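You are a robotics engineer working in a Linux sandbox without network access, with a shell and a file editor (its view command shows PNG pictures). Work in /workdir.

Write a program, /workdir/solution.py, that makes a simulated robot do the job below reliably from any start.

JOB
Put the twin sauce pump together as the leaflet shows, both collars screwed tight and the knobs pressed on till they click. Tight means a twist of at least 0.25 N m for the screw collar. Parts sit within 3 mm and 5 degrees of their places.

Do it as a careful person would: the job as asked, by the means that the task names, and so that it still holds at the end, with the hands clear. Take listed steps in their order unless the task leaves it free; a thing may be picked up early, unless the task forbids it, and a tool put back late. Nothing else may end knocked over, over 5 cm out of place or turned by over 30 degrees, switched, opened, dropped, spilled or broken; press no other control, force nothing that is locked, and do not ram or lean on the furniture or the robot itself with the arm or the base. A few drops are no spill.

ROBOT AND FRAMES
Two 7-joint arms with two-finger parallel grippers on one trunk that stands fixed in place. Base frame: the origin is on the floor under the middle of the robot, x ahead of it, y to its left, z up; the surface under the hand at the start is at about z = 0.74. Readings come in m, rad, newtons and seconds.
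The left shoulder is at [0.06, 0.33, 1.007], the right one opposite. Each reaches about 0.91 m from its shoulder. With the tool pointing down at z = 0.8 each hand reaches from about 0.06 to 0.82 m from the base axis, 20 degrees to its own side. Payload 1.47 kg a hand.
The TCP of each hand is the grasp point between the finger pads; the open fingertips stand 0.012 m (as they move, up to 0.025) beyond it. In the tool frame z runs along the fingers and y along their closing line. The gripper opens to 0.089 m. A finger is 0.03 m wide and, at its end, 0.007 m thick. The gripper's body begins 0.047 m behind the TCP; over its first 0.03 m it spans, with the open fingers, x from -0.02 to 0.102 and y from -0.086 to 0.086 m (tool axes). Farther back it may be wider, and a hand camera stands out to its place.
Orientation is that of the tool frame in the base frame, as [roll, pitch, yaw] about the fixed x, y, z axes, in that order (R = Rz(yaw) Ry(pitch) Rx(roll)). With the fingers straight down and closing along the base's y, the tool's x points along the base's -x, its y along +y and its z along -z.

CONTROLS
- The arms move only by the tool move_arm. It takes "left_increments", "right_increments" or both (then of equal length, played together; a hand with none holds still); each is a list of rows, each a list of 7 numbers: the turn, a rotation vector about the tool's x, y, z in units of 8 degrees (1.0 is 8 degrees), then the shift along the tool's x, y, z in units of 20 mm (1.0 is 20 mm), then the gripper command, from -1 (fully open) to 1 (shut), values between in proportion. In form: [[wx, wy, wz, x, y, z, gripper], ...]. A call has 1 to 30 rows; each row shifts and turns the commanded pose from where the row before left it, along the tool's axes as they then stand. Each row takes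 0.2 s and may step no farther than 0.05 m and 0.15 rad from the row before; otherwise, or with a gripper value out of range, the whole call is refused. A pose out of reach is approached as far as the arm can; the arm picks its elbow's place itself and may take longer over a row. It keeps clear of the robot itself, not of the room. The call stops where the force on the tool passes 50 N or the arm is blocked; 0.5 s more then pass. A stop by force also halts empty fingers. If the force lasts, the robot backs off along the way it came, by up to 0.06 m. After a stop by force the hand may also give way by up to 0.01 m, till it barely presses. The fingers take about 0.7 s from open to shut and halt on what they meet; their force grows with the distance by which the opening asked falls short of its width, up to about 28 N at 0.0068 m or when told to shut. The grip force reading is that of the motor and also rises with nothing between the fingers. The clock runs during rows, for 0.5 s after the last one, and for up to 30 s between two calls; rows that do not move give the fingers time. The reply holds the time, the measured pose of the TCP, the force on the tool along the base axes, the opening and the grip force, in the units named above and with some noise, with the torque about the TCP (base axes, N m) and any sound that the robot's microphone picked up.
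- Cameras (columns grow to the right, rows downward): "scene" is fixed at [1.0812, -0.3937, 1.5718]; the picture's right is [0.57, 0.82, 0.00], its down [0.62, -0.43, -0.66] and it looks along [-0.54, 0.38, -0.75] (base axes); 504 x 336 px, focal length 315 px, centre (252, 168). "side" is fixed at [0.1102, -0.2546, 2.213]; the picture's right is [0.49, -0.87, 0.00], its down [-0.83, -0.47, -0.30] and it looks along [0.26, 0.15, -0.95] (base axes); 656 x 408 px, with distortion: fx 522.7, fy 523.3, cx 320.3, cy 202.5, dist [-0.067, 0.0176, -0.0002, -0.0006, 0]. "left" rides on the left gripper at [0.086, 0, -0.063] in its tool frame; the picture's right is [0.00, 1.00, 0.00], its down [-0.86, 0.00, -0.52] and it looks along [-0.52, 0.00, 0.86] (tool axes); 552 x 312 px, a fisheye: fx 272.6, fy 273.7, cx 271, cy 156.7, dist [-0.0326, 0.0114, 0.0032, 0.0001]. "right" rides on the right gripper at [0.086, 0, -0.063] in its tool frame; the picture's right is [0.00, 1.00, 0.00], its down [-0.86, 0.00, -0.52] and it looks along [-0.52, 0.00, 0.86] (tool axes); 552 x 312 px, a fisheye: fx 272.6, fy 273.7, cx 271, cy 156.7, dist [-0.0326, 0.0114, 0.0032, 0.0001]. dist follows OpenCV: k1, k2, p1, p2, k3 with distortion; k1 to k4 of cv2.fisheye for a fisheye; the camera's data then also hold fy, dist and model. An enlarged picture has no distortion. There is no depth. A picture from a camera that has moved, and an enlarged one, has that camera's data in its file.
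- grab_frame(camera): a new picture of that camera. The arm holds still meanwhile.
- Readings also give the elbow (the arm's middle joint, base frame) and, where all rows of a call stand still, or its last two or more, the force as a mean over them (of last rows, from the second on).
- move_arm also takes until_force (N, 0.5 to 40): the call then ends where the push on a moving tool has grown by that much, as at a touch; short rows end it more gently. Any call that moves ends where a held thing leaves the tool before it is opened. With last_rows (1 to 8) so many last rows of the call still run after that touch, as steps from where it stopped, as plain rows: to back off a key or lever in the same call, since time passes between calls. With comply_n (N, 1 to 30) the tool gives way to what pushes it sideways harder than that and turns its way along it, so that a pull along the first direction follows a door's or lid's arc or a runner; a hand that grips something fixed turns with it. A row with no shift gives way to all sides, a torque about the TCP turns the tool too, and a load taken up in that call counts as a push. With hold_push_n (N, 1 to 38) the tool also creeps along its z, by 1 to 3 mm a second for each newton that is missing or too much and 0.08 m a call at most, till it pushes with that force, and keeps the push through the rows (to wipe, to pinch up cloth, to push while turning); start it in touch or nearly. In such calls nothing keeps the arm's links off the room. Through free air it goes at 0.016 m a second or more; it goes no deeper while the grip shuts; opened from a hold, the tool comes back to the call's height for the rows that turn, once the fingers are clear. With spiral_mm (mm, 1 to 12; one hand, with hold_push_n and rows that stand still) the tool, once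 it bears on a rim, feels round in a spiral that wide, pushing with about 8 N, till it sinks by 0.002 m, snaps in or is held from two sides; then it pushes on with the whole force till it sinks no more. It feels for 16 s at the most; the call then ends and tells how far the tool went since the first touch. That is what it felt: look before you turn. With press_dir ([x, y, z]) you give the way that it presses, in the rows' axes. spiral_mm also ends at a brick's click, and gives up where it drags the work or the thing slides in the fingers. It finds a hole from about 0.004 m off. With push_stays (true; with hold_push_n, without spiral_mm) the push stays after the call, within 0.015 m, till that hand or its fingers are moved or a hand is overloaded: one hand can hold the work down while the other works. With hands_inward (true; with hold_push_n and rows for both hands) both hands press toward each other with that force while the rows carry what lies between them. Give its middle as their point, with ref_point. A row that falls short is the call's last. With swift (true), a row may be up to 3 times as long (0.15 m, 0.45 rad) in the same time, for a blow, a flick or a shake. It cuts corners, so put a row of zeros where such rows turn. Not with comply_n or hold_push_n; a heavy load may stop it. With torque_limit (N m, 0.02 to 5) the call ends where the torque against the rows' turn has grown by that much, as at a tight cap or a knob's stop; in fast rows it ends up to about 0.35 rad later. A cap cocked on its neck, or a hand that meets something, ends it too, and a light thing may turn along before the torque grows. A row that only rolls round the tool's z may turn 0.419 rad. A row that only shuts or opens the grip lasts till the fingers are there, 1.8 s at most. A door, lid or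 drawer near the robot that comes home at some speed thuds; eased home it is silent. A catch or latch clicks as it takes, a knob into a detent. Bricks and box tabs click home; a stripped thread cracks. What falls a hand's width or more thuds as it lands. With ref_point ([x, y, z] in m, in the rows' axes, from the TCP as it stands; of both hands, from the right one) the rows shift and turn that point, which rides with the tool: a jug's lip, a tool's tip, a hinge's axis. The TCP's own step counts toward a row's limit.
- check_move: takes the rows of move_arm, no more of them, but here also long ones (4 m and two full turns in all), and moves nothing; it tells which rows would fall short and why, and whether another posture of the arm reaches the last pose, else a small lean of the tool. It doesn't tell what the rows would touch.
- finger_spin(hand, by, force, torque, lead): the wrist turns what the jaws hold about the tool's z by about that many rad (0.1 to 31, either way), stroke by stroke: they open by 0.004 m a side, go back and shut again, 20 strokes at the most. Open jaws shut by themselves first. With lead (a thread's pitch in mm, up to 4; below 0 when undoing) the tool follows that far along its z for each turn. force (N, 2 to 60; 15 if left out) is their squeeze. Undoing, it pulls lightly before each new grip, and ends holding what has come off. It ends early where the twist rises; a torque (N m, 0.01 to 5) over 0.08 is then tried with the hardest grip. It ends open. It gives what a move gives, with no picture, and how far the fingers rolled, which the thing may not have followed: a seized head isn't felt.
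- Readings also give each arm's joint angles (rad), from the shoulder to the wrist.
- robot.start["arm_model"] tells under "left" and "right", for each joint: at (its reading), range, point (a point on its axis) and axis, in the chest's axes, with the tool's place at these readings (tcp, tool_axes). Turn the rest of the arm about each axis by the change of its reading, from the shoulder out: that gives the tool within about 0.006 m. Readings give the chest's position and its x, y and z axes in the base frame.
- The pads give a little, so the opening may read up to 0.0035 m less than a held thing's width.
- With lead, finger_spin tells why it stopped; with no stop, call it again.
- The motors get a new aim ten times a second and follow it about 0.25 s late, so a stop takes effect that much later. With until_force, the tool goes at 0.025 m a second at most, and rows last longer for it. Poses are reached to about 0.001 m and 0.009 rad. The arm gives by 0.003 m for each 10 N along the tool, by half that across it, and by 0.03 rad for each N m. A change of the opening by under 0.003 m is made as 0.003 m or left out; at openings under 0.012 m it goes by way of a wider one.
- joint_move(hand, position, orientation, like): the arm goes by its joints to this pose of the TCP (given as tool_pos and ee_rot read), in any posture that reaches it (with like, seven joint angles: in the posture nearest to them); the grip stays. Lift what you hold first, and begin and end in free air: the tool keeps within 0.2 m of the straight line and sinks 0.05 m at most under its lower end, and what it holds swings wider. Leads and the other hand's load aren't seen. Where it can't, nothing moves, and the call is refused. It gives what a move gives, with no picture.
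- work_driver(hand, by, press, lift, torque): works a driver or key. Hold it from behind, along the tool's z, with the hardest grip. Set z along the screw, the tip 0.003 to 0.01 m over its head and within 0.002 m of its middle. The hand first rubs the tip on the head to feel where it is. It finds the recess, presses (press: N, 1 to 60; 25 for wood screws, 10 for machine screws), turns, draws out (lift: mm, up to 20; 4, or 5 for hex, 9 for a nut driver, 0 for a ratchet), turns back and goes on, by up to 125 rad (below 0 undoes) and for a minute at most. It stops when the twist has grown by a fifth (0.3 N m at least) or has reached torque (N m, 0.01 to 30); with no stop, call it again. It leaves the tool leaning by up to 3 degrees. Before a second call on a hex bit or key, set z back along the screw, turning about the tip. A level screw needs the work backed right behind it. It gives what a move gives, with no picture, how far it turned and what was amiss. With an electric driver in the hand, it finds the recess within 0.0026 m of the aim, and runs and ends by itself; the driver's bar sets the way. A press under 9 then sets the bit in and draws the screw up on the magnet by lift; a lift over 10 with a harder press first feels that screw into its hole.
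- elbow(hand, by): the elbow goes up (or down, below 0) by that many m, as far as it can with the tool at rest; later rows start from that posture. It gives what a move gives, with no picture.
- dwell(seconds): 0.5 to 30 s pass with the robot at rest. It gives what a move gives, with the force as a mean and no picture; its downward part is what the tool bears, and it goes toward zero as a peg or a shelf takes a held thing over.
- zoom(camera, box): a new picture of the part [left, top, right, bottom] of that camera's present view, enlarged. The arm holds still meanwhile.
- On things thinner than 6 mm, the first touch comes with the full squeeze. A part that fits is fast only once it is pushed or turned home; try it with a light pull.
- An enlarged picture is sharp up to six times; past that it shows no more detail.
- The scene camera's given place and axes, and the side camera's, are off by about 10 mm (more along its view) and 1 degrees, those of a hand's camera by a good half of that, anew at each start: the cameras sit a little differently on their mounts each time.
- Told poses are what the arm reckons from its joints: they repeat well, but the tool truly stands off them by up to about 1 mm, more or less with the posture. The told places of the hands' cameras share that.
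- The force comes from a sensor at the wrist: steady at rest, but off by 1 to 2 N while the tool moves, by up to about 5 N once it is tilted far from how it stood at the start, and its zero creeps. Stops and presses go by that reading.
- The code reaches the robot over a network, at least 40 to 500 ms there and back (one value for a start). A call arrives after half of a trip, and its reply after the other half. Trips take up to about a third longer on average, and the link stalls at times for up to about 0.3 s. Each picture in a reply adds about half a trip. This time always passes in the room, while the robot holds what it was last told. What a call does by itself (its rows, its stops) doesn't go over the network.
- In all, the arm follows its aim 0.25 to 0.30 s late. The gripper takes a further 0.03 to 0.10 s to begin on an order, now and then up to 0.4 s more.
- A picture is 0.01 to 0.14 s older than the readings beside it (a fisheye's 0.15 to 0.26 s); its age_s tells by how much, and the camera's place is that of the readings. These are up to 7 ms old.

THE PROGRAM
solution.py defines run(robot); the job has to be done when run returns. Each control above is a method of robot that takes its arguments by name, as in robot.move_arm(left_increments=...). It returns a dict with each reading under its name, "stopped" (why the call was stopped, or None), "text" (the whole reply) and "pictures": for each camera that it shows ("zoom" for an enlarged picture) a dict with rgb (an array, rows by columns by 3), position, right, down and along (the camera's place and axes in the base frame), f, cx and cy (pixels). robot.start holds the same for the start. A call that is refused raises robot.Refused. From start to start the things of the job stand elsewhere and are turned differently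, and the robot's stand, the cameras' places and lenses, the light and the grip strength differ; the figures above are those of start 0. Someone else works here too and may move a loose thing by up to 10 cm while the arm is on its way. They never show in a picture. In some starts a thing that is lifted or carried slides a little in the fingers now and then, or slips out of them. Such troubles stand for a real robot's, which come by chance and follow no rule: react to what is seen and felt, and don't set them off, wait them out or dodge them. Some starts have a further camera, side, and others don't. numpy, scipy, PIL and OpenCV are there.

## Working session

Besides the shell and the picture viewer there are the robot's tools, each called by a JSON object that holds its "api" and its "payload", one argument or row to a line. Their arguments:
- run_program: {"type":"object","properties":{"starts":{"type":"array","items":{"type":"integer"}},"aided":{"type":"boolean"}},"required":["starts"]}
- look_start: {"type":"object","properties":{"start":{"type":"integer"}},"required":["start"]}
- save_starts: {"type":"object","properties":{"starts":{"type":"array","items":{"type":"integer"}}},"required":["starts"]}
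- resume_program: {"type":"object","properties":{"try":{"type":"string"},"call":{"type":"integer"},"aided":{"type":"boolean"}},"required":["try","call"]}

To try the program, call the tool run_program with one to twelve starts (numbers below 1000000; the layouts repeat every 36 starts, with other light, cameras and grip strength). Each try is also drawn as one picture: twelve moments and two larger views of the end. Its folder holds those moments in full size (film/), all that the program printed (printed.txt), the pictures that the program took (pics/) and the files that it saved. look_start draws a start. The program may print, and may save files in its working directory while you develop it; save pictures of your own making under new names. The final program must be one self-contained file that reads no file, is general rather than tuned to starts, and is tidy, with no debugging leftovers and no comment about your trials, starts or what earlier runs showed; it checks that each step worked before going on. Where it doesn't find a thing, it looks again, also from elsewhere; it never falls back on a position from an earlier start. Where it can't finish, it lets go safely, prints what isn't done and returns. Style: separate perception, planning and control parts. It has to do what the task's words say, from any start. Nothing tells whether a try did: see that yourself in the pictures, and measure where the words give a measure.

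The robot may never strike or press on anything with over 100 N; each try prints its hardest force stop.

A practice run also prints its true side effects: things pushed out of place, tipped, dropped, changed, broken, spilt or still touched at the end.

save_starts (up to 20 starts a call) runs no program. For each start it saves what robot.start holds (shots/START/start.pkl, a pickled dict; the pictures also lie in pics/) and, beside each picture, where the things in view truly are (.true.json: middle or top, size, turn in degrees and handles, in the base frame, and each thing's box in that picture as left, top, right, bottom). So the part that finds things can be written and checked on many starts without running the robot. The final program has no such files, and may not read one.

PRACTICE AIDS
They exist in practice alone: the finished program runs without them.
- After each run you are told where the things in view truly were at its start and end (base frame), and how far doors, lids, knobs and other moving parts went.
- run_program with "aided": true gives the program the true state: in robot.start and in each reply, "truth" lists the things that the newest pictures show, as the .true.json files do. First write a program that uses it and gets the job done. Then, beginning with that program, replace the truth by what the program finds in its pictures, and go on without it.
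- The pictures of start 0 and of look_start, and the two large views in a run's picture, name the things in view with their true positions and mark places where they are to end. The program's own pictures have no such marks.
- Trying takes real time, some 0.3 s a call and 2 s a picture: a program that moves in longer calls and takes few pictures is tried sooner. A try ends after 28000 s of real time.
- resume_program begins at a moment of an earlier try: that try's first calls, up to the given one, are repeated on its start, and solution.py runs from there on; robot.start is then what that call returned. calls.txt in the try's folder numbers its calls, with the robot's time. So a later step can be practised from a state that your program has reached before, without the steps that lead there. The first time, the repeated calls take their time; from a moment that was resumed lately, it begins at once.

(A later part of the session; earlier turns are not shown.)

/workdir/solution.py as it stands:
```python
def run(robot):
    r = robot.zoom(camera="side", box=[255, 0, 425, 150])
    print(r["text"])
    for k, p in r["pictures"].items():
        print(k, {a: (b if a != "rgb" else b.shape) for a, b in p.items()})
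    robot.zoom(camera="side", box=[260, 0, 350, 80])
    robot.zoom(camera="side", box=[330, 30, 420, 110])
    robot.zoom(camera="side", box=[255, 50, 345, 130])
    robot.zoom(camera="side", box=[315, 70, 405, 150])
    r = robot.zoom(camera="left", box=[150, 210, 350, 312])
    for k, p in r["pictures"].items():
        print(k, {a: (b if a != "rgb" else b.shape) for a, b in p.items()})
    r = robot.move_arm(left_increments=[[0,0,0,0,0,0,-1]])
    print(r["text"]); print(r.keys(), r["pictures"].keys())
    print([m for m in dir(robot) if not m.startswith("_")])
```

View /workdir/v/s0_left.png

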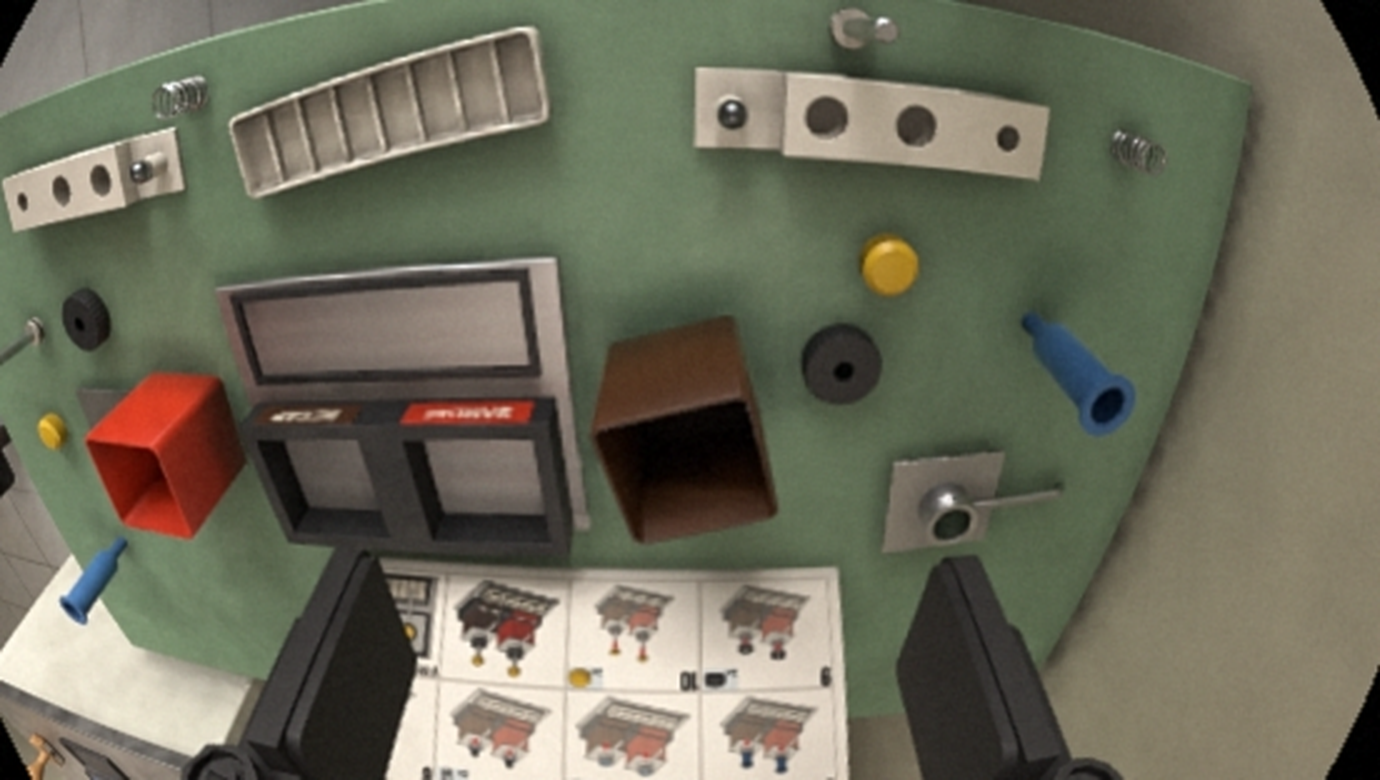

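View /workdir/runs/003_start0/pics/001_zoom.png

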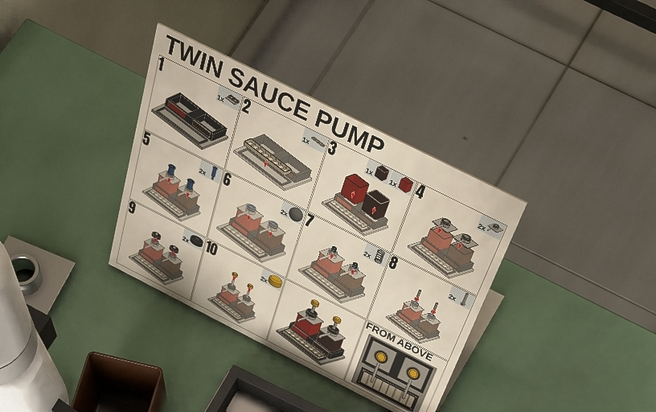

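View /workdir/runs/003_start0/pics/006_zoom.png

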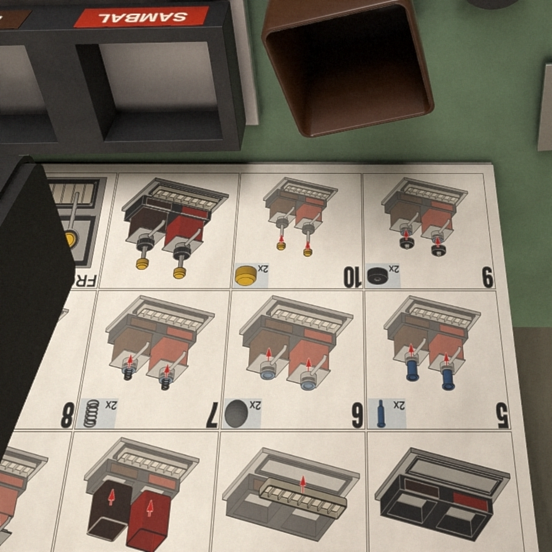

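```bash
cd /workdir; python3 - <<'E'
import json,glob,pickle,numpy as np,collections
al=collections.defaultdict(list)
for s in range(36):
    d={}
    for f in glob.glob(f'/workdir/shots/{s}/pics/*.true.json'):
        for t in json.load(open(f))['things']:
            d[(t['name'],tuple(t['centre']))]=t
    st=pickle.load(open(f'shots/{s}/start.pkl','rb'))
    g={k[0]:t for k,t in d.items()}
    print(s,len(d),list(st['pictures']),st['left_tool_pos'],st['right_tool_pos'],st['chest position'],g['pump stand']['centre'],g['pump stand']['yaw'],g['red tub']['centre'][1], st['pictures']['left']['rgb'].shape, st['pictures']['left']['f'])
    for k,t in d.items(): al[k[0]].append(t)
for n,ts in al.items():
    c=np.array([t['centre'] for t in ts]); c[:,1]=abs(c[:,1]) if n not in('pump stand','drip tray') else c[:,1]
    print(n,len(ts),c.min(0),c.max(0),set(tuple(t['size']) for t in ts),set(t['tilt'] for t in ts),min(t['yaw'] for t in ts),max(t['yaw'] for t in ts))
E
python3 - <<'E'
import pickle, numpy as np, cv2
from PIL import Image
ims=[]
for s in range(12):
    st=pickle.load(open(f'/workdir/shots/{s}/start.pkl','rb'))
    ims.append(cv2.resize(st['pictures']['left' if s%2 else 'right']['rgb'],(552,312)))
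Image.fromarray(np.vstack([np.hstack(ims[i:i+3]) for i in range(0,12,3)])).save('/workdir/v/m.png')
E
```

```text
0 16 ['scene', 'right', 'left', 'side'] [0.4267, 0.1786, 1.0537] [0.4434, -0.131, 0.9972] [-0.0, -0.0, 1.0068] [0.576, -0.006, 0.762] -88.0 -0.203 (312, 552, 3) 272.6
1 16 ['scene', 'right', 'left', 'side'] [0.416, 0.2016, 1.0279] [0.4189, -0.1985, 1.0241] [0.0, -0.0001, 1.0069] [0.553, -0.01, 0.762] -87.0 -0.25 (312, 552, 3) 272.6
2 16 ['scene', 'right', 'left', 'side'] [0.4348, 0.1585, 1.0684] [0.3948, -0.2409, 1.0409] [-0.0, 0.0001, 1.007] [0.613, -0.005, 0.762] -89.0 -0.25 (312, 552, 3) 272.6
3 16 ['scene', 'right', 'left', 'side'] [0.4429, 0.1361, 1.0169] [0.4124, -0.2093, 1.0792] [0.0, 0.0002, 1.007] [0.579, -0.001, 0.762] -88.0 -0.233 (312, 552, 3) 272.6
4 16 ['scene', 'right', 'left', 'side'] [0.4399, 0.244, 1.0083] [0.4303, -0.1712, 1.0112] [0.0001, 0.0001, 1.0068] [0.645, 0.019, 0.762] 88.0 -0.204 (312, 552, 3) 272.6
5 16 ['scene', 'right', 'left', 'side'] [0.4356, 0.1558, 0.9919] [0.5517, -0.2835, 1.002] [-0.0001, 0.0, 1.0069] [0.627, -0.078, 0.762] -95.0 -0.333 (312, 552, 3) 272.6
6 16 ['scene', 'right', 'left', 'side'] [0.4159, 0.2018, 1.04] [0.3603, -0.1531, 1.0874] [-0.0002, 0.0, 1.0069] [0.54, 0.005, 0.762] -90.0 -0.221 (312, 552, 3) 272.6
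7 16 ['scene', 'right', 'left', 'side'] [0.3734, 0.2733, 1.0742] [0.4406, -0.1417, 1.0563] [0.0, -0.0001, 1.007] [0.579, 0.027, 0.762] -91.0 -0.175 (312, 552, 3) 272.6
8 16 ['scene', 'right', 'left', 'side'] [0.4149, 0.2034, 1.0557] [0.4329, -0.1637, 1.0657] [0.0002, 0.0, 1.007] [0.543, -0.011, 0.762] -94.0 -0.404 (312, 552, 3) 272.6
9 16 ['scene', 'right', 'left', 'side'] [0.4326, 0.1649, 0.9997] [0.4547, -0.6631, 1.0809] [-0.0001, -0.0, 1.0069] [0.656, 0.049, 0.762] -88.0 -0.19 (312, 552, 3) 272.6
10 16 ['scene', 'right', 'left', 'side'] [0.4537, 0.092, 1.0254] [0.4387, -0.2704, 0.9938] [-0.0001, 0.0001, 1.0069] [0.629, -0.081, 0.762] -87.0 -0.276 (312, 552, 3) 272.6
11 16 ['scene', 'right', 'left', 'side'] [0.4458, 0.1239, 0.9998] [0.3926, -0.2451, 1.0447] [0.0001, -0.0001, 1.007] [0.625, -0.094, 0.762] -90.0 -0.29 (312, 552, 3) 272.6
12 16 ['scene', 'right', 'left', 'side'] [0.3806, 0.0901, 1.0949] [0.4127, -0.2096, 1.0233] [-0.0, -0.0, 1.007] [0.646, -0.063, 0.762] 89.0 -0.324 (312, 552, 3) 272.6
13 16 ['scene', 'right', 'left', 'side'] [0.456, 0.0811, 1.0348] [0.378, -0.2678, 1.0746] [0.0, -0.0001, 1.0071] [0.632, -0.029, 0.762] -90.0 -0.227 (312, 552, 3) 272.6
14 16 ['scene', 'right', 'left', 'side'] [0.4314, 0.1684, 1.0168] [0.4364, -0.1553, 0.9983] [-0.0002, -0.0, 1.0068] [0.62, 0.038, 0.762] -176.0 -0.284 (312, 552, 3) 272.6
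15 16 ['scene', 'right', 'left', 'side'] [0.4386, 0.1473, 0.9953] [0.6059, -0.2658, 0.9913] [0.0001, -0.0001, 1.0069] [0.661, -0.078, 0.762] -96.0 -0.406 (312, 552, 3) 272.6
16 16 ['scene', 'right', 'left', 'side'] [0.4477, 0.1162, 1.0298] [0.4348, -0.2457, 1.0238] [0.0001, -0.0001, 1.0071] [0.518, -0.027, 0.762] -90.0 -0.228 (312, 552, 3) 272.6
17 16 ['scene', 'right', 'left', 'side'] [0.4628, 0.019, 0.9904] [0.3904, -0.249, 1.0487] [0.0001, -0.0002, 1.007] [0.597, -0.073, 0.762] -89.0 -0.306 (312, 552, 3) 272.6
18 16 ['scene', 'right', 'left', 'side'] [0.38, 0.0935, 1.0645] [0.4104, -0.2142, 1.0877] [-0.0002, 0.0001, 1.007] [0.6, -0.073, 0.762] -85.0 -0.307 (312, 552, 3) 272.6
19 16 ['scene', 'right', 'left', 'side'] [0.3835, 0.0807, 1.0856] [0.4881, -0.2894, 1.0016] [0.0, -0.0, 1.007] [0.664, -0.068, 0.762] -91.0 -0.289 (312, 552, 3) 272.6
20 16 ['scene', 'right', 'left', 'side'] [0.4306, 0.1696, 1.0158] [0.373, -0.12, 1.0837] [0.0, -0.0001, 1.0071] [0.583, -0.025, 0.762] -88.0 -0.344 (312, 552, 3) 272.6
21 16 ['scene', 'right', 'left', 'side'] [0.4347, 0.1589, 1.0566] [0.3255, -0.6299, 1.0524] [0.0001, 0.0, 1.007] [0.609, -0.078, 0.762] -93.0 -0.292 (312, 552, 3) 272.6
22 16 ['scene', 'right', 'left', 'side'] [0.432, 0.1643, 1.005] [0.3713, -0.1244, 1.0931] [0.0, -0.0001, 1.0068] [0.7, 0.014, 0.762] -92.0 -0.193 (312, 552, 3) 272.6
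23 16 ['scene', 'right', 'left', 'side'] [0.4302, 0.1706, 1.0098] [0.4872, -0.2958, 1.016] [-0.0, 0.0001, 1.007] [0.569, -0.018, 0.762] -88.0 -0.263 (312, 552, 3) 272.6
24 16 ['scene', 'right', 'left', 'side'] [0.4962, 0.107, 1.0244] [0.4252, -0.1829, 1.0575] [-0.0, -0.0001, 1.007] [0.643, -0.037, 0.762] -89.0 -0.313 (312, 552, 3) 272.6
25 16 ['scene', 'right', 'left', 'side'] [0.439, 0.1463, 1.0232] [0.4283, -0.1753, 0.9986] [0.0002, -0.0002, 1.007] [0.516, -0.033, 0.762] -94.0 -0.261 (312, 552, 3) 272.6
26 16 ['scene', 'right', 'left', 'side'] [0.3864, 0.0638, 1.0581] [0.4008, -0.2312, 1.0928] [0.0002, 0.0, 1.007] [0.583, -0.087, 0.762] -88.0 -0.296 (312, 552, 3) 272.6
27 16 ['scene', 'right', 'left', 'side'] [0.6102, 0.2532, 0.9962] [0.408, -0.219, 1.0279] [0.0, 0.0, 1.007] [0.626, -0.006, 0.762] 7.0 -0.286 (312, 552, 3) 272.6
28 16 ['scene', 'right', 'left', 'side'] [0.3828, 0.0832, 1.0859] [0.4158, -0.2037, 1.0381] [-0.0002, -0.0, 1.0072] [0.687, -0.074, 0.762] -94.0 -0.307 (312, 552, 3) 272.6
29 16 ['scene', 'right', 'left', 'side'] [0.4396, 0.1457, 1.0127] [0.4077, -0.2184, 1.0765] [0.0, 0.0001, 1.007] [0.544, -0.04, 0.762] -94.0 -0.256 (312, 552, 3) 272.6
30 16 ['scene', 'right', 'left', 'side'] [0.4383, 0.2497, 1.0168] [0.4165, -0.2019, 1.0415] [-0.0, -0.0, 1.007] [0.597, 0.044, 0.762] -91.0 -0.165 (312, 552, 3) 272.6
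31 16 ['scene', 'right', 'left', 'side'] [0.4019, 0.2297, 1.0831] [0.4392, -0.1458, 0.9872] [0.0001, 0.0001, 1.0071] [0.625, 0.069, 0.762] -172.0 -0.119 (312, 552, 3) 272.6
32 16 ['scene', 'right', 'left', 'side'] [0.4402, 0.1431, 1.0656] [0.4264, -0.2695, 1.0926] [0.0, 0.0, 1.007] [0.578, -0.062, 0.762] -92.0 -0.284 (312, 552, 3) 272.6
33 16 ['scene', 'right', 'left', 'side'] [0.427, 0.1785, 1.0648] [0.4245, -0.1834, 1.0807] [0.0, 0.0, 1.007] [0.645, -0.078, 0.762] -92.0 -0.304 (312, 552, 3) 272.6
34 16 ['scene', 'right', 'left', 'side'] [0.4338, 0.161, 1.0111] [0.4202, -0.1936, 1.0554] [0.0, -0.0, 1.0069] [0.605, -0.041, 0.762] -88.0 -0.347 (312, 552, 3) 272.6
35 16 ['scene', 'right', 'left', 'side'] [0.4791, 0.2021, 0.9997] [0.4206, -0.1938, 1.0692] [-0.0002, 0.0003, 1.007] [0.602, 0.033, 0.762] -94.0 -0.316 (312, 552, 3) 272.6
pump stand 36 [ 0.516 -0.094  0.762] [0.7   0.069 0.762] {(0.25, 0.205, 0.044)} {0} -176.0 89.0
drip tray 36 [ 0.329 -0.126  0.749] [0.509 0.104 0.749] {(0.2, 0.054, 0.018)} {0} -111.0 103.0
red tub 36 [0.541 0.119 0.787] [0.851 0.406 0.787] {(0.084, 0.084, 0.095)} {0} -179.0 176.0
spout lid 72 [0.469 0.271 0.756] [0.85  0.542 0.756] {(0.088, 0.154, 0.033)} {0} -176.0 177.0
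pump barrel 72 [0.283 0.109 0.794] [0.834 0.534 0.799] {(0.038, 0.036, 0.108)} {0} -177.0 179.0
valve ball 72 [0.307 0.026 0.768] [0.502 0.314 0.768] {(0.016, 0.016, 0.016)} {0} -106.0 -75.0
spring 72 [0.273 0.02  0.758] [0.839 0.57  0.758] {(0.022, 0.021, 0.036)} {0} -170.0 169.0
plunger 72 [0.322 0.039 0.777] [0.868 0.529 0.777] {(0.022, 0.022, 0.075)} {0} -174.0 180.0
brown tub 36 [0.558 0.125 0.787] [0.814 0.471 0.787] {(0.084, 0.084, 0.095)} {0} -176.0 168.0
screw collar 36 [0.347 0.057 0.748] [0.778 0.419 0.748] {(0.05, 0.05, 0.017)} {0} -178.0 178.0
push knob 36 [0.372 0.066 0.749] [0.865 0.428 0.749] {(0.034, 0.034, 0.019)} {0} -177.0 180.0
```

View /workdir/v/m.png

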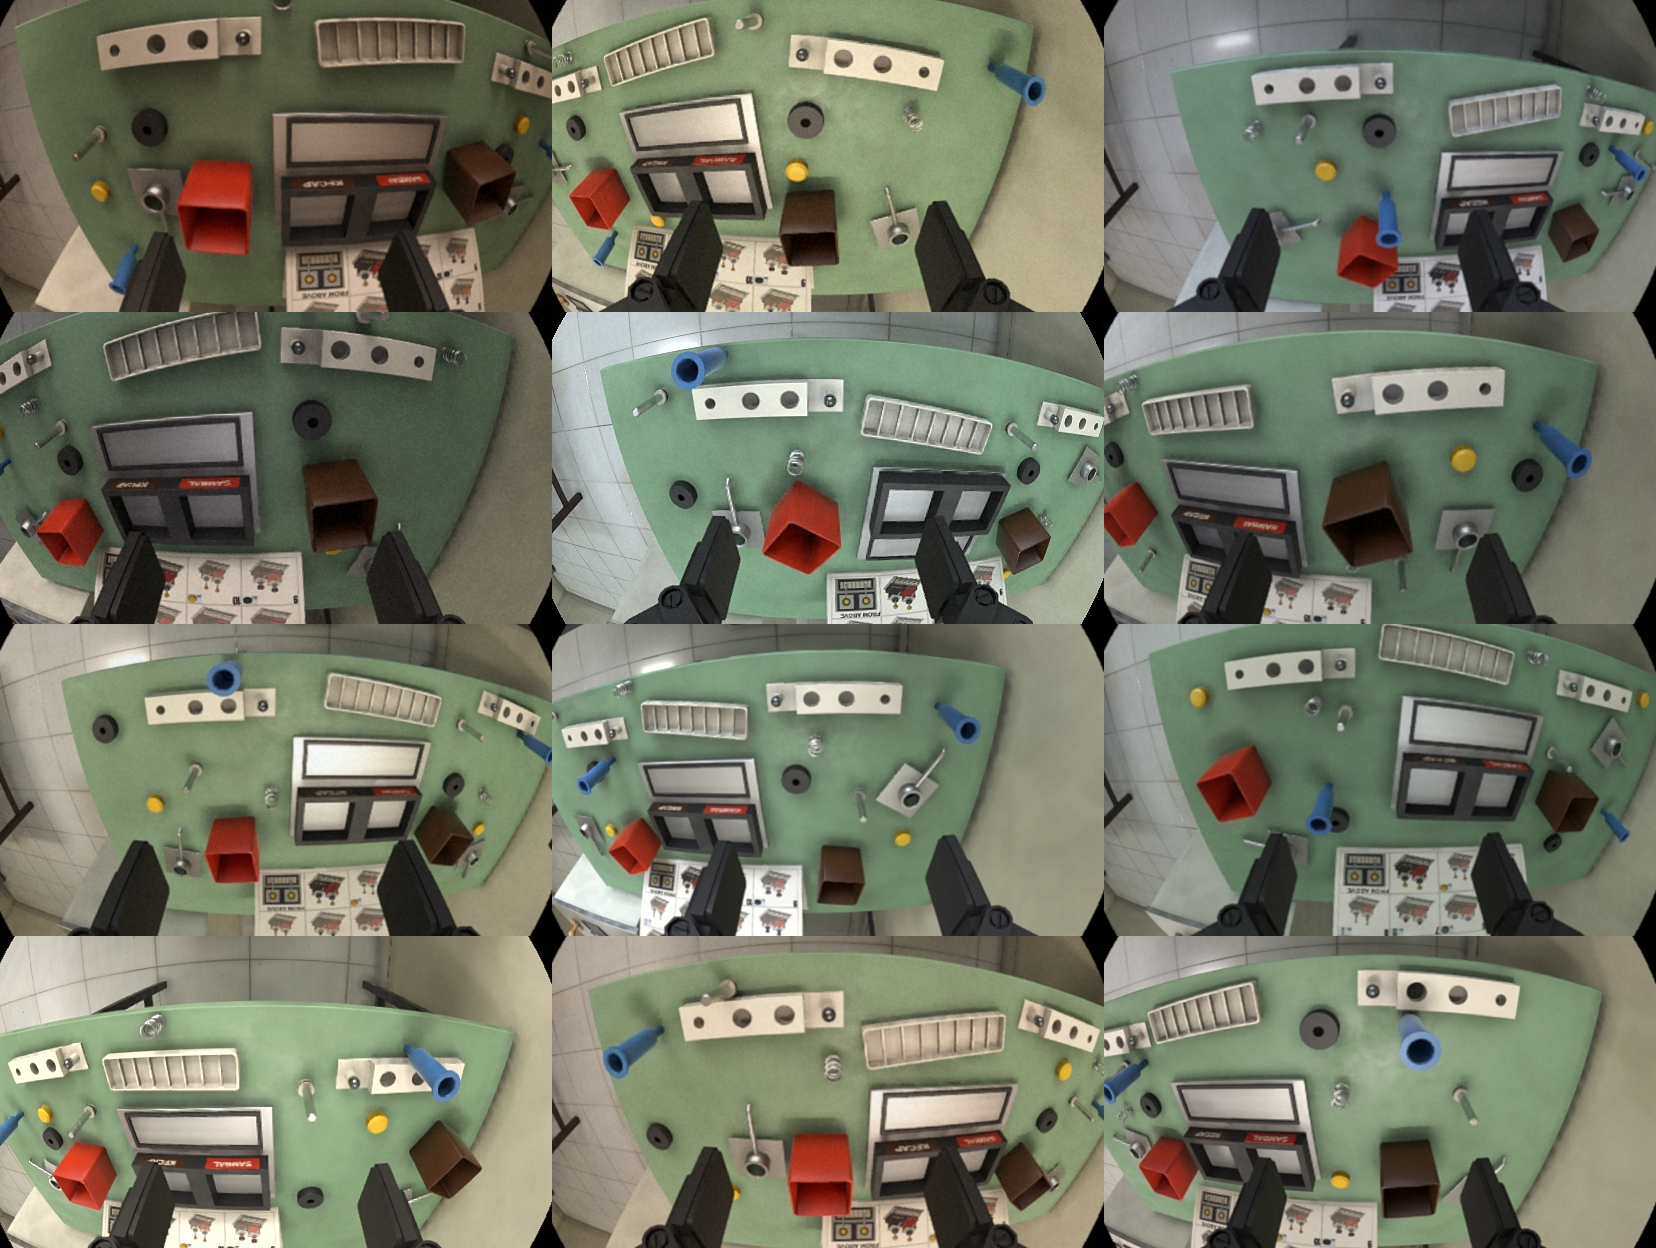

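```bash
cd /workdir; python3 - <<'E'
import json,glob,pickle,numpy as np,cv2
from PIL import Image
tiles=[]
col={'pump stand':(90,90,90),'drip tray':(200,200,160),'red tub':(255,0,0),'brown tub':(120,60,20),'spout lid':(0,160,160),'pump barrel':(0,0,255),'valve ball':(0,0,0),'spring':(255,0,255),'plunger':(0,160,0),'screw collar':(30,30,30),'push knob':(230,180,0)}
S=230
def px(x,y): return (int(140-y*S),int(172-(x-0.2)*S))
for s in range(36):
    d={}
    for f in glob.glob(f'/workdir/shots/{s}/pics/*.true.json'):
        for t in json.load(open(f))['things']:
            d[(t['name'],tuple(t['centre']))]=t
    im=np.full((180,280,3),255,np.uint8)
    for k,t in d.items():
        a=np.radians(t['yaw']);c=np.array(t['centre'][:2]);u=np.array([np.cos(a),np.sin(a)]);v=np.array([-u[1],u[0]])
        P=[c+u*t['size'][0]/2*i+v*t['size'][1]/2*j for i,j in((-1,-1),(1,-1),(1,1),(-1,1))]
        cv2.polylines(im,[np.array([px(*p) for p in P])],True,col[t['name']],1 if t['size'][0]>0.06 else 2)
        if t['name'] in('pump stand','spout lid'): cv2.line(im,px(*c),px(*(c-v*t['size'][1]/2)),col[t['name']],2)
    cv2.putText(im,str(s),(4,16),0,0.55,(0,0,0),2); cv2.rectangle(im,(0,0),(279,179),(0,0,0))
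    tiles.append(im)
Image.fromarray(np.vstack([np.hstack(tiles[i:i+6]) for i in range(0,36,6)])).save('/workdir/v/m.png')
E
```

```text
(no output)
```

View /workdir/v/m.png

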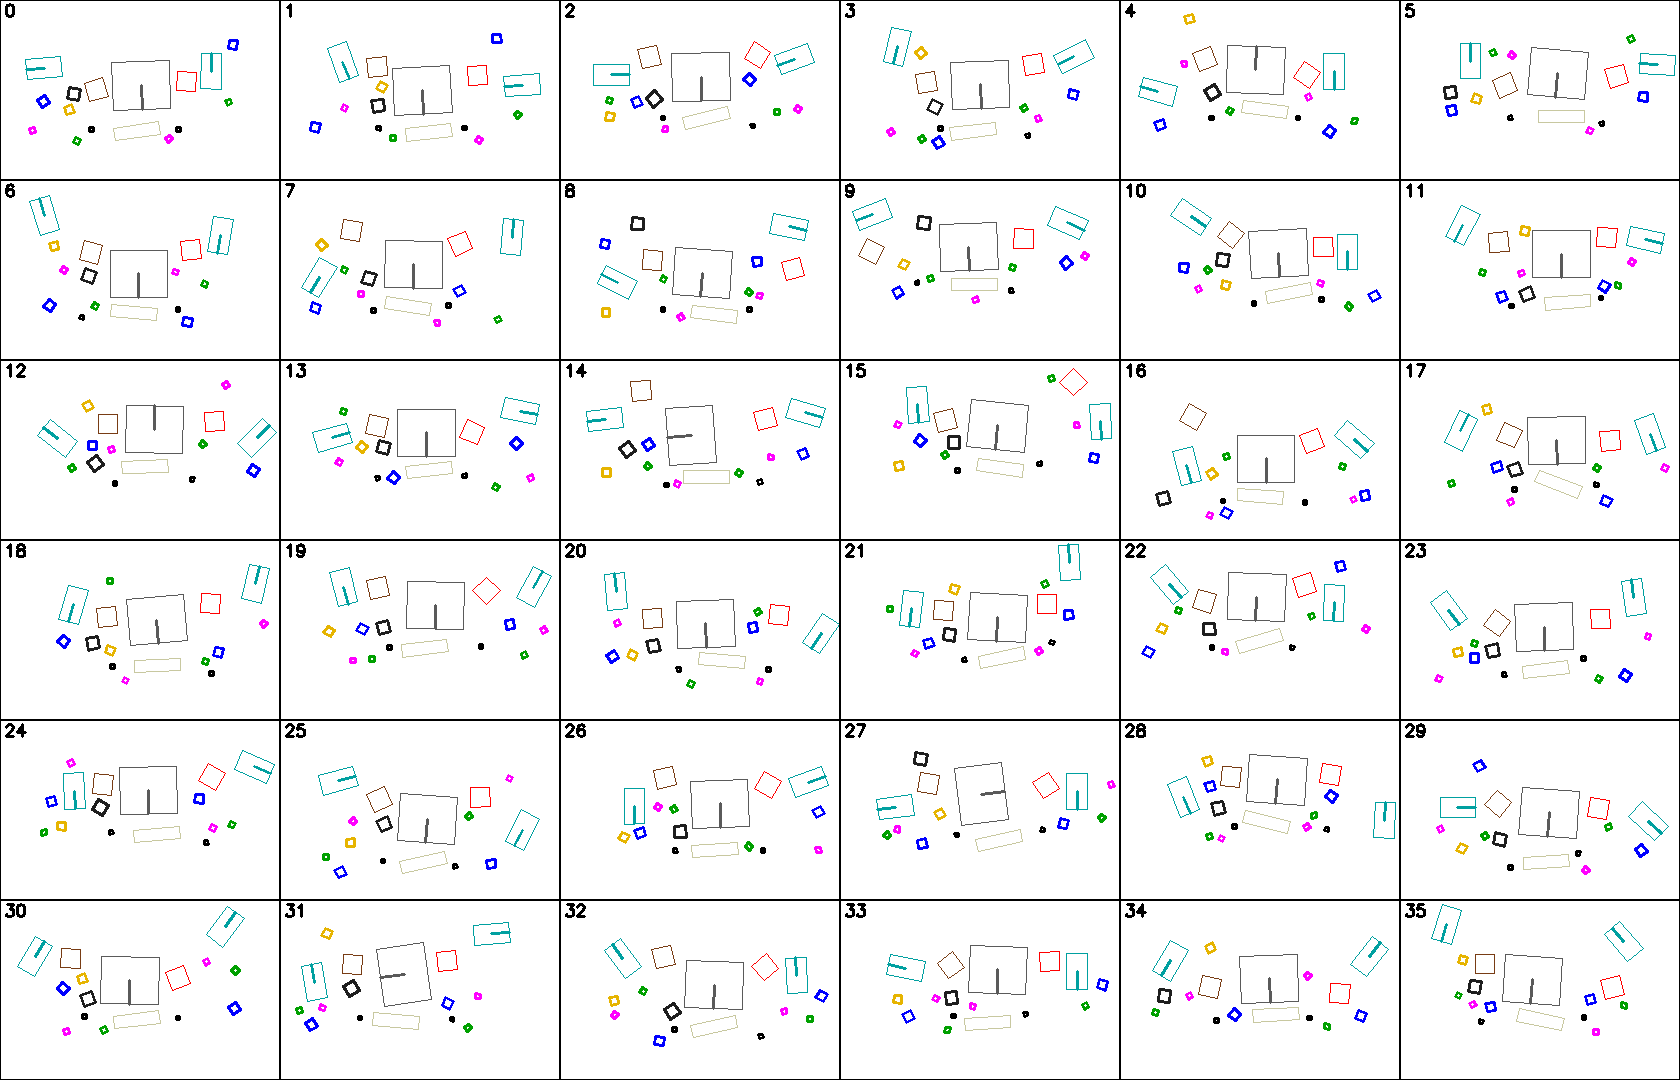

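```bash
mkdir -p /workdir/dev; cd /workdir; cat > dev/lib0.py <<'E'
import numpy as np, cv2, pickle, time
from scipy.spatial.transform import Rotation as Rot
def rpy(e): return Rot.from_euler('xyz', e).as_matrix()
def Rz(a): return Rot.from_rotvec([0,0,a]).as_matrix()
DOWN=np.diag([-1.,1,-1])
def down(yaw=0,pitch=0):
    "yaw (deg) ccw from above; pitch (deg) about the tool y"
    return Rz(np.radians(yaw))@DOWN@Rot.from_rotvec([0,np.radians(pitch),0]).as_matrix()
class Bot:
    def __init__(s,robot):
        s.r=robot; s.last=robot.start; s.g={'left':-1.,'right':-1.}; s.log=[]
        for h in s.g:
            if s.last[h+'_finger_force']>3: s.g[h]=1.
            else: s.g[h]=float(np.clip(1-2*s.last[h+'_opening']/0.089,-1,1))
    def pose(s,h): return np.array(s.last[h+'_tool_pos']), rpy(s.last[h+'_ee_rot'])
    def call(s,name,**k):
        r=getattr(s.r,name)(**k)
        if 'left_tool_pos' in r: s.last=r
        return r
    def rows(s,h,p,R,step=0.04,rstep=0.14,grip=None):
        p0,R0=s.pose(h); p=p0 if p is None else np.array(p,float); R=R0 if R is None else R
        w=Rot.from_matrix(R0.T@R).as_rotvec()
        n=max(1,int(np.ceil(max(np.linalg.norm(p-p0)/step,np.linalg.norm(w)/rstep))))
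        if grip is not None: s.g[h]=grip
        out=[]
        for i in range(n):
            Ri=R0@Rot.from_rotvec(w*i/n).as_matrix()
            out.append([*(w/n/np.radians(8)),*(Ri.T@(p-p0)/n/0.02),s.g[h]])
        return [[float(x) for x in r] for r in out]
    def go(s,h,p=None,R=None,step=0.04,rstep=0.14,grip=None,**k):
        rows=s.rows(h,p,R,step,rstep,grip)
        for i in range(0,len(rows),30):
            r=s.call('move_arm',**{h+'_increments':rows[i:i+30]},**k)
            if r['stopped']: print('STOP',r['stopped']);break
        return r
    def grip(s,h,w=None,g=None):
        s.g[h]=float(1-2*w/0.089) if g is None else g
        return s.call('move_arm',**{h+'_increments':[[0,0,0,0,0,0,s.g[h]]]})
    def show(s,h,tag=''):
        L=s.last; print(tag,'t',L['clock'],'p',L[h+'_tool_pos'],'r',L[h+'_ee_rot'],'F',L[h+'_ft_force'],L.get(h+'_mean force'),'T',L[h+'_ft_torque'],'open',L[h+'_opening'],L[h+'_finger_force'],'stop',L['stopped'], s.extra())
    def extra(s):
        return [l for l in s.last['text'].split('\n') if not l.startswith(('left_','right_','clock','chest'))]
    def shot(s,h,box=None,tag=''):
        r=s.call('grab_frame',camera=h) if box is None else s.call('zoom',camera=h,box=[int(round(b)) for b in box])
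        p=list(r['pictures'].values())[0]
        s.log.append(dict(tag=tag,cam=h,box=box,pic=p,truth=r.get('truth'),state={k:v for k,v in s.last.items() if k not in('pictures','truth','text')}))
        return p
    def save(s): pickle.dump(s.log,open('log.pkl','wb'))
    def px(s,h,P):
        p,R=s.pose(h); c=p+R@np.array([0.086,0,-0.063]); A=R@np.array([[0,1,0],[-0.857,0,-0.5153],[-0.5153,0,0.857]]).T
        q=A.T@(np.array(P)-c); th=np.arctan2(np.hypot(q[0],q[1]),q[2]); d=th*(1-0.0326*th**2+0.0114*th**4+0.0032*th**6)/max(np.hypot(q[0],q[1]),1e-9)
        return np.array([271+272.6*q[0]*d,156.7+273.7*q[1]*d]),np.linalg.norm(q)
    def look(s,h,P,rad,tag=''):
        u,d=s.px(h,P); r=max(rad/d*272,46)
        return s.shot(h,[max(0,u[0]-r),max(0,u[1]-r),min(552,u[0]+r),min(312,u[1]+r)],tag)
E
cat > dev/e1.py <<'E'
def run(robot):
    b=Bot(robot); h='left'
    import os; print(os.getcwd(), os.path.exists('/workdir/dev/lib0.py'))
    # leaflet
    b.go(h,[0.58,0.0,1.0],down(0,-15)); b.show(h)
    b.shot(h,tag='leaflet')
    for box in ([150,110,400,312],[160,150,280,240],[260,150,380,240]): b.shot(h,box)
    b.go(h,[0.56,0.0,0.92],down(0,0)); b.show(h)
    b.shot(h,tag='stand'); b.look(h,[0.576,-0.006,0.76],0.15)
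    b.go(h,[0.40,0.0,0.90],down(0,0)); b.show(h)
    b.look(h,[0.377,0.013,0.75],0.11,'tray')
    b.go(h,[0.45,0.2,0.97],down(0,0)); b.show(h)
    for n,P,r in (('ball',[0.385,0.211,0.768],0.03),('collar',[0.539,0.287,0.748],0.04),('knob',[0.471,0.308,0.749],0.03),('tub',[0.558,0.19,0.787],0.08)):
        b.look(h,P,r,n)
    b.go(h,[0.52,0.42,0.93],down(0,0)); b.show(h)
    b.look(h,[0.652,0.417,0.756],0.09,'lid'); b.look(h,[0.507,0.419,0.794],0.06,'barrel')
    b.go(h,[0.36,0.42,0.93],down(0,0)); b.show(h)
    b.look(h,[0.507,0.419,0.794],0.07,'barrel'); b.look(h,[0.379,0.467,0.758],0.03,'spring');b.look(h,[0.335,0.274,0.777],0.05,'plunger')
    for w in (0.089,0.06,0.04,0.02,0.0):
        b.grip(h,w); b.show(h,w); b.shot(h,tag='fingers')
    b.save()
E
cat dev/lib0.py dev/e1.py > solution.py
```

```text
(no output)
```

{"api": "run_program", "payload": {
  "starts": [0],
  "aided": true
}}

```text
start 0: the program ran to its end; ended at 38 s after 32 calls; force stops 0; side effects: none; picture: runs/004_start0/film.png
truly, at the start (base frame, m): pump stand middle [0.576, -0.006, 0.762], turned -88.0 degrees; drip tray middle [0.377, 0.013, 0.749], turned -82.0 degrees; red tub middle [0.592, -0.203, 0.787], turned -93.0 degrees; spout lid middle [0.652, 0.417, 0.756], turned -174.0 degrees; pump barrel middle [0.507, 0.419, 0.794], turned 127.0 degrees; valve ball middle [0.385, 0.211, 0.768], turned -90.0 degrees; spring middle [0.379, 0.467, 0.758], turned -167.0 degrees; plunger middle [0.335, 0.274, 0.777], turned 161.0 degrees; brown tub middle [0.558, 0.19, 0.787], turned -74.0 degrees; spout lid middle [0.638, -0.31, 0.756], turned 89.0 degrees; pump barrel middle [0.753, -0.405, 0.794], turned -5.0 degrees; valve ball middle [0.385, -0.166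, 0.768], turned -90.0 degrees; spring middle [0.344, -0.126, 0.758], turned -46.0 degrees; plunger middle [0.503, -0.386, 0.777], turned 109.0 degrees; screw collar middle [0.539, 0.287, 0.748], turned -9.0 degrees; push knob middle [0.471, 0.308, 0.749], turned 17.0 degrees
truly, at the end (base frame, m): pump stand middle [0.576, -0.006, 0.762], turned -88.0 degrees; drip tray middle [0.377, 0.013, 0.749], turned -82.0 degrees; red tub middle [0.592, -0.203, 0.787], turned -93.0 degrees; spout lid middle [0.652, 0.417, 0.756], turned -174.0 degrees; pump barrel middle [0.507, 0.419, 0.794], turned 127.0 degrees; valve ball middle [0.385, 0.211, 0.768], turned -90.0 degrees; spring middle [0.379, 0.467, 0.758], turned -167.0 degrees; plunger middle [0.335, 0.274, 0.777], turned 161.0 degrees; brown tub middle [0.558, 0.19, 0.787], turned -74.0 degrees; spout lid middle [0.638, -0.31, 0.756], turned 89.0 degrees; pump barrel middle [0.753, -0.405, 0.794], turned -5.0 degrees; valve ball middle [0.385, -0.166, 0.768], turned -90.0 degrees; spring middle [0.344, -0.126, 0.758], turned -46.0 degrees; plunger middle [0.503, -0.386, 0.777], turned 109.0 degrees; screw collar middle [0.539, 0.287, 0.748], turned -9.0 degrees; push knob middle [0.471, 0.308, 0.749], turned 17.0 degrees
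, 0.13, 0.01] open 0.089 0.0 stop None ["left joints allow a turn about the tool's z of: [0.524, -6.109]"]
 t 10.7 p [0.4, 0.001, 0.8994] r [3.138, 0.0, -3.14] F [0.1, 0.1, 0.1] None T [-0.01, 0.03, 0.02] open 0.089 0.0 stop None ["left joints allow a turn about the tool's z of: [0.698, -5.411]"]
 t 13.7 p [0.4505, 0.1996, 0.9699] r [-3.14, 0.0, -3.141] F [0.4, -0.5, 0.1] None T [0.07, 0.07, 0.01] open 0.089 0.0 stop None ["left joints allow a turn about the tool's z of: [0.349, -5.934]"]
 t 19.9 p [0.5212, 0.4191, 0.9301] r [-3.141, 0.0, -3.141] F [0.2, -0.3, 0.3] None T [0.04, 0.04, 0.0] open 0.089 0.1 stop None ["left joints allow a turn about the tool's z of: [0.349, -6.283]"]
STOP stopped in row 4 (left hand): the arm was blocked (forearm on something outside); the commanded pose is now the measured one
 t 23.9 p [0.4538, 0.4169, 0.9295] r [3.133, 0.005, 3.136] F [0.0, -0.4, 0.1] None T [0.06, -0.01, 0.0] open 0.089 0.0 stop stopped in row 4 (left hand): the arm was blocked (forearm on something outside); the commanded pose is now the measured one ["left joints allow a turn about the tool's z of: [0.524, -6.283]", 'the left forearm leant on something, up to 47 N', 'stops so far: 1', 'stopped in row 4 (left hand): the arm was blocked (forearm on something outside); the commanded pose is now the measured one']
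0.089 t 28.0 p [0.4536, 0.4181, 0.9293] r [3.134, 0.005, 3.136] F [0.1, 0.0, 0.1] [0.03, -0.33, 0.09] T [-0.01, 0.02, 0.0] open 0.089 0.0 stop None ["left joints allow a turn about the tool's z of: [0.524, -6.283]", 'stops so far: 1']
0.06 t 30.3 p [0.4537, 0.418, 0.9293] r [3.134, 0.005, 3.136] F [0.1, -0.2, 0.1] [0.14, -0.09, 0.08] T [0.02, 0.01, 0.01] open 0.0602 0.0 stop None ["left joints allow a turn about the tool's z of: [0.524, -6.283]", 'stops so far: 1']
0.04 t 32.5 p [0.4537, 0.418, 0.9293] r [3.134, 0.005, 3.136] F [0.2, 0.0, 0.1] [0.14, -0.1, 0.1] T [-0.01, 0.03, 0.01] open 0.04 0.0 stop None ["left joints allow a turn about the tool's z of: [0.524, -6.283]", 'stops so far: 1']
0.02 t 34.9 p [0.4537, 0.418, 0.9293] r [3.134, 0.005, 3.136] F [0.2, -0.1, 0.2] [0.14, -0.08, 0.08] T [0.01, 0.03, 0.0] open 0.0198 0.1 stop None ["left joints allow a turn about the tool's z of: [0.524, -6.283]", 'stops so far: 1']
0.0 t 37.0 p [0.4537, 0.418, 0.9293] r [3.134, 0.005, 3.136] F [0.1, 0.2, 0.2] [0.12, -0.07, 0.06] T [-0.02, 0.0, 0.0] open 0.0 22.6 stop None ["left joints allow a turn about the tool's z of: [0.524, -6.283]", 'stops so far: 1']
```

View /workdir/runs/004_start0/film.png

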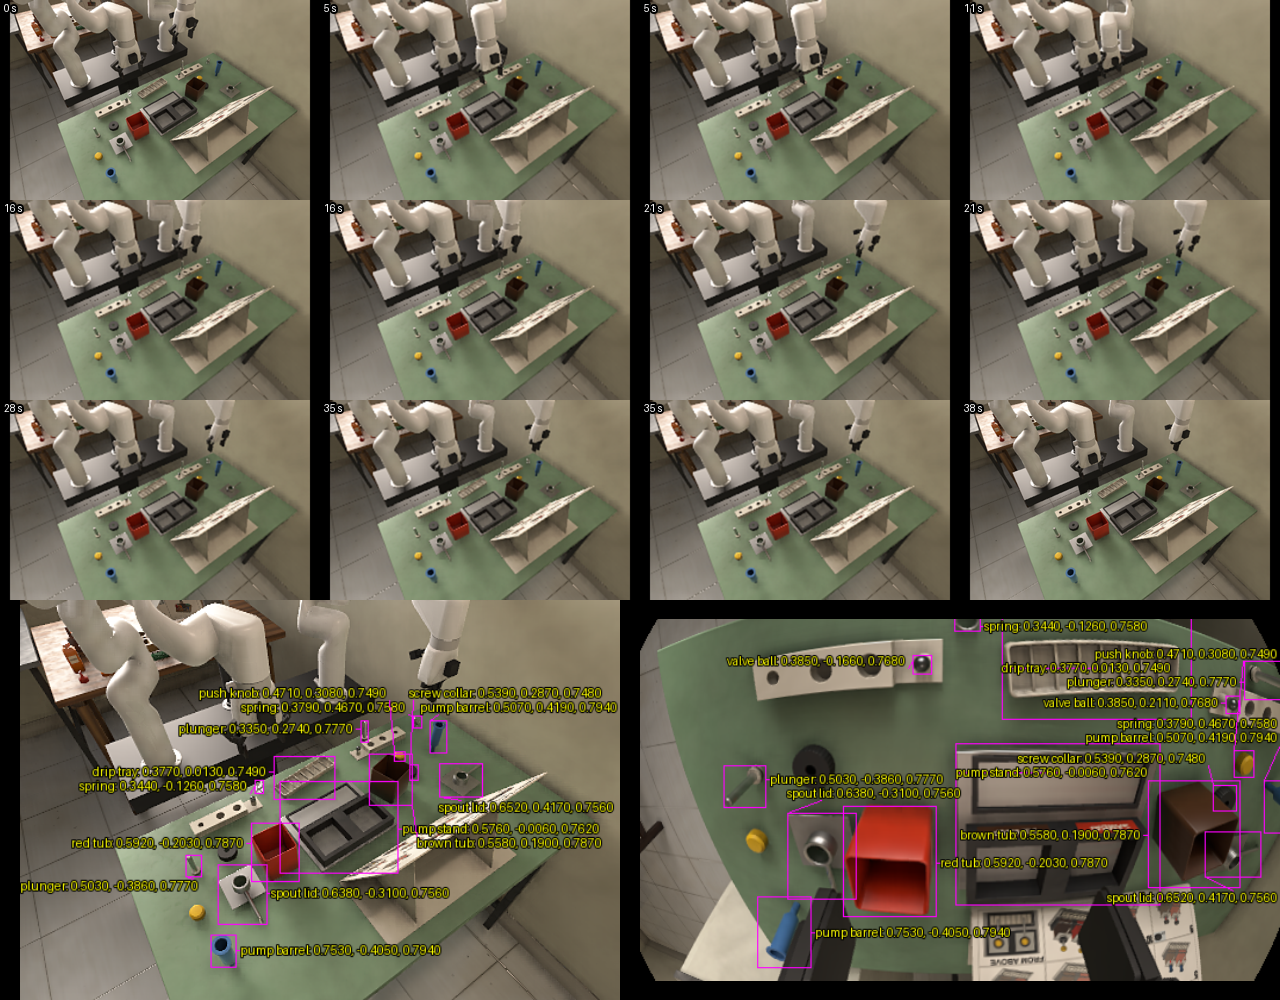

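```bash
cd /workdir; head -c 1500 runs/004_start0/printed.txt; ls runs/004_start0 runs/004_start0/film; python3 -c "
import pickle
L=pickle.load(open('runs/004_start0/log.pkl','rb'))
for i,l in enumerate(L): print(i,l['tag'],l['state']['left_tool_pos'],l['state']['left_elbow'],l['state']['left_joint angles'],l['pic']['rgb'].shape,l['pic']['f'])
"
```

```text
/workdir/runs/004_start0 True
 t 2.3 p [0.5801, -0.0013, 1.0001] r [-3.138, 0.258, 3.14] F [0.2, 0.0, -0.4] None T [-0.01, 0.0, -0.01] open 0.089 0.0 stop None ["left joints allow a turn about the tool's z of: [0.524, -6.109]"]
 t 7.1 p [0.5594, 0.0004, 0.9207] r [3.14, 0.005, -3.141] F [0.5, -0.8, -0.4] None T [0.08, 0.13, 0.01] open 0.089 0.0 stop None ["left joints allow a turn about the tool's z of: [0.524, -6.109]"]
 t 10.7 p [0.4, 0.001, 0.8994] r [3.138, 0.0, -3.14] F [0.1, 0.1, 0.1] None T [-0.01, 0.03, 0.02] open 0.089 0.0 stop None ["left joints allow a turn about the tool's z of: [0.698, -5.411]"]
 t 13.7 p [0.4505, 0.1996, 0.9699] r [-3.14, 0.0, -3.141] F [0.4, -0.5, 0.1] None T [0.07, 0.07, 0.01] open 0.089 0.0 stop None ["left joints allow a turn about the tool's z of: [0.349, -5.934]"]
 t 19.9 p [0.5212, 0.4191, 0.9301] r [-3.141, 0.0, -3.141] F [0.2, -0.3, 0.3] None T [0.04, 0.04, 0.0] open 0.089 0.1 stop None ["left joints allow a turn about the tool's z of: [0.349, -6.283]"]
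STOP stopped in row 4 (left hand): the arm was blocked (forearm on something outside); the commanded pose is now the measured one
 t 23.9 p [0.4538, 0.4169, 0.9295] r [3.133, 0.005, 3.136] F [0.0, -0.4, 0.1] None T [0.06, -0.01, 0.0] open 0.089 0.0 stop stopped in row 4 (left hand): the arm was blocked (forearm on something outside); the commanded pose is now the measured one ["left joints allow a turn about the tool's z of: [0.524, -6.283]", 'the left forearm leant on something, up to 4runs/004_start0:
calls.txt
film
film.png
log.pkl
pics
printed.txt
solution.py

runs/004_start0/film:
00_0s.png
01_5s.png
02_5s.png
03_11s.png
04_16s.png
05_16s.png
06_21s.png
07_21s.png
08_28s.png
09_35s.png
10_35s.png
11_38s.png
0 leaflet [0.5801, -0.0013, 1.0001] [0.1699, 0.24, 1.2692] [0.745, 0.321, -0.157, 1.606, -0.108, 1.005, -2.494] (312, 552, 3) 272.6
1  [0.5801, -0.0013, 1.0001] [0.1699, 0.24, 1.2692] [0.745, 0.321, -0.157, 1.606, -0.108, 1.005, -2.494] (552, 552, 3) 480.9
2  [0.5801, -0.0013, 1.0001] [0.1699, 0.24, 1.2692] [0.745, 0.321, -0.157, 1.606, -0.108, 1.005, -2.494] (552, 552, 3) 1139.4
3  [0.5801, -0.0013, 1.0001] [0.1699, 0.24, 1.2692] [0.745, 0.321, -0.157, 1.606, -0.108, 1.005, -2.494] (552, 552, 3) 1142.8
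4 stand [0.5594, 0.0004, 0.9207] [0.2051, 0.2239, 1.244] [0.663, 0.471, -0.098, 1.546, 0.044, 1.124, -2.583] (312, 552, 3) 272.6
5  [0.5594, 0.0004, 0.9207] [0.2051, 0.2239, 1.244] [0.663, 0.471, -0.098, 1.546, 0.044, 1.124, -2.583] (552, 552, 3) 332.5
6 tray [0.4, 0.001, 0.8994] [0.117, 0.2749, 1.2941] [0.777, 0.091, -0.005, 2.136, -0.003, 0.916, -2.368] (552, 552, 3) 434.4
7 ball [0.4505, 0.1996, 0.9699] [0.0621, 0.3479, 1.3041] [0.641, -0.201, -0.3, 2.238, -0.063, 1.096, -2.768] (552, 552, 3) 1413.9
8 collar [0.4505, 0.1996, 0.9699] [0.0621, 0.3479, 1.3041] [0.641, -0.201, -0.3, 2.238, -0.063, 1.096, -2.768] (552, 552, 3) 1476.6
9 knob [0.4505, 0.1996, 0.9699] [0.0621, 0.3479, 1.3041] [0.641, -0.201, -0.3, 2.238, -0.063, 1.096, -2.768] (552, 552, 3) 1310.8
10 tub [0.4505, 0.1996, 0.9699] [0.0621, 0.3479, 1.3041] [0.641, -0.201, -0.3, 2.238, -0.063, 1.096, -2.768] (552, 552, 3) 998.7
11 lid [0.5212, 0.4191, 0.9301] [0.1109, 0.4261, 1.284] [1.559, -0.316, -1.656, 2.091, -0.365, 1.052, -3.056] (552, 552, 3) 877.9
12 barrel [0.5212, 0.4191, 0.9301] [0.1109, 0.4261, 1.284] [1.559, -0.316, -1.656, 2.091, -0.365, 1.052, -3.056] (552, 552, 3) 864.6
13 barrel [0.4538, 0.4169, 0.9295] [0.0419, 0.4612, 1.2729] [1.065, -0.504, -1.168, 2.321, -0.534, 1.091, -2.936] (552, 552, 3) 883.5
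14 spring [0.4538, 0.4169, 0.9295] [0.0419, 0.4612, 1.2729] [1.065, -0.504, -1.168, 2.321, -0.534, 1.091, -2.936] (552, 552, 3) 1323.1
15 plunger [0.4538, 0.4169, 0.9295] [0.0419, 0.4612, 1.2729] [1.065, -0.504, -1.168, 2.321, -0.534, 1.091, -2.936] (552, 552, 3) 677.4
16 fingers [0.4536, 0.4181, 0.9293] [0.0421, 0.462, 1.273] [1.063, -0.506, -1.169, 2.321, -0.536, 1.091, -2.937] (312, 552, 3) 272.6
17 fingers [0.4537, 0.418, 0.9293] [0.0421, 0.462, 1.273] [1.063, -0.506, -1.169, 2.321, -0.536, 1.091, -2.937] (312, 552, 3) 272.6
18 fingers [0.4537, 0.418, 0.9293] [0.0421, 0.462, 1.273] [1.063, -0.506, -1.169, 2.321, -0.536, 1.091, -2.937] (312, 552, 3) 272.6
19 fingers [0.4537, 0.418, 0.9293] [0.0421, 0.462, 1.273] [1.063, -0.506, -1.169, 2.321, -0.536, 1.091, -2.937] (312, 552, 3) 272.6
20 fingers [0.4537, 0.418, 0.9293] [0.0421, 0.462, 1.273] [1.065, -0.506, -1.169, 2.321, -0.536, 1.091, -2.937] (312, 552, 3) 272.6
```

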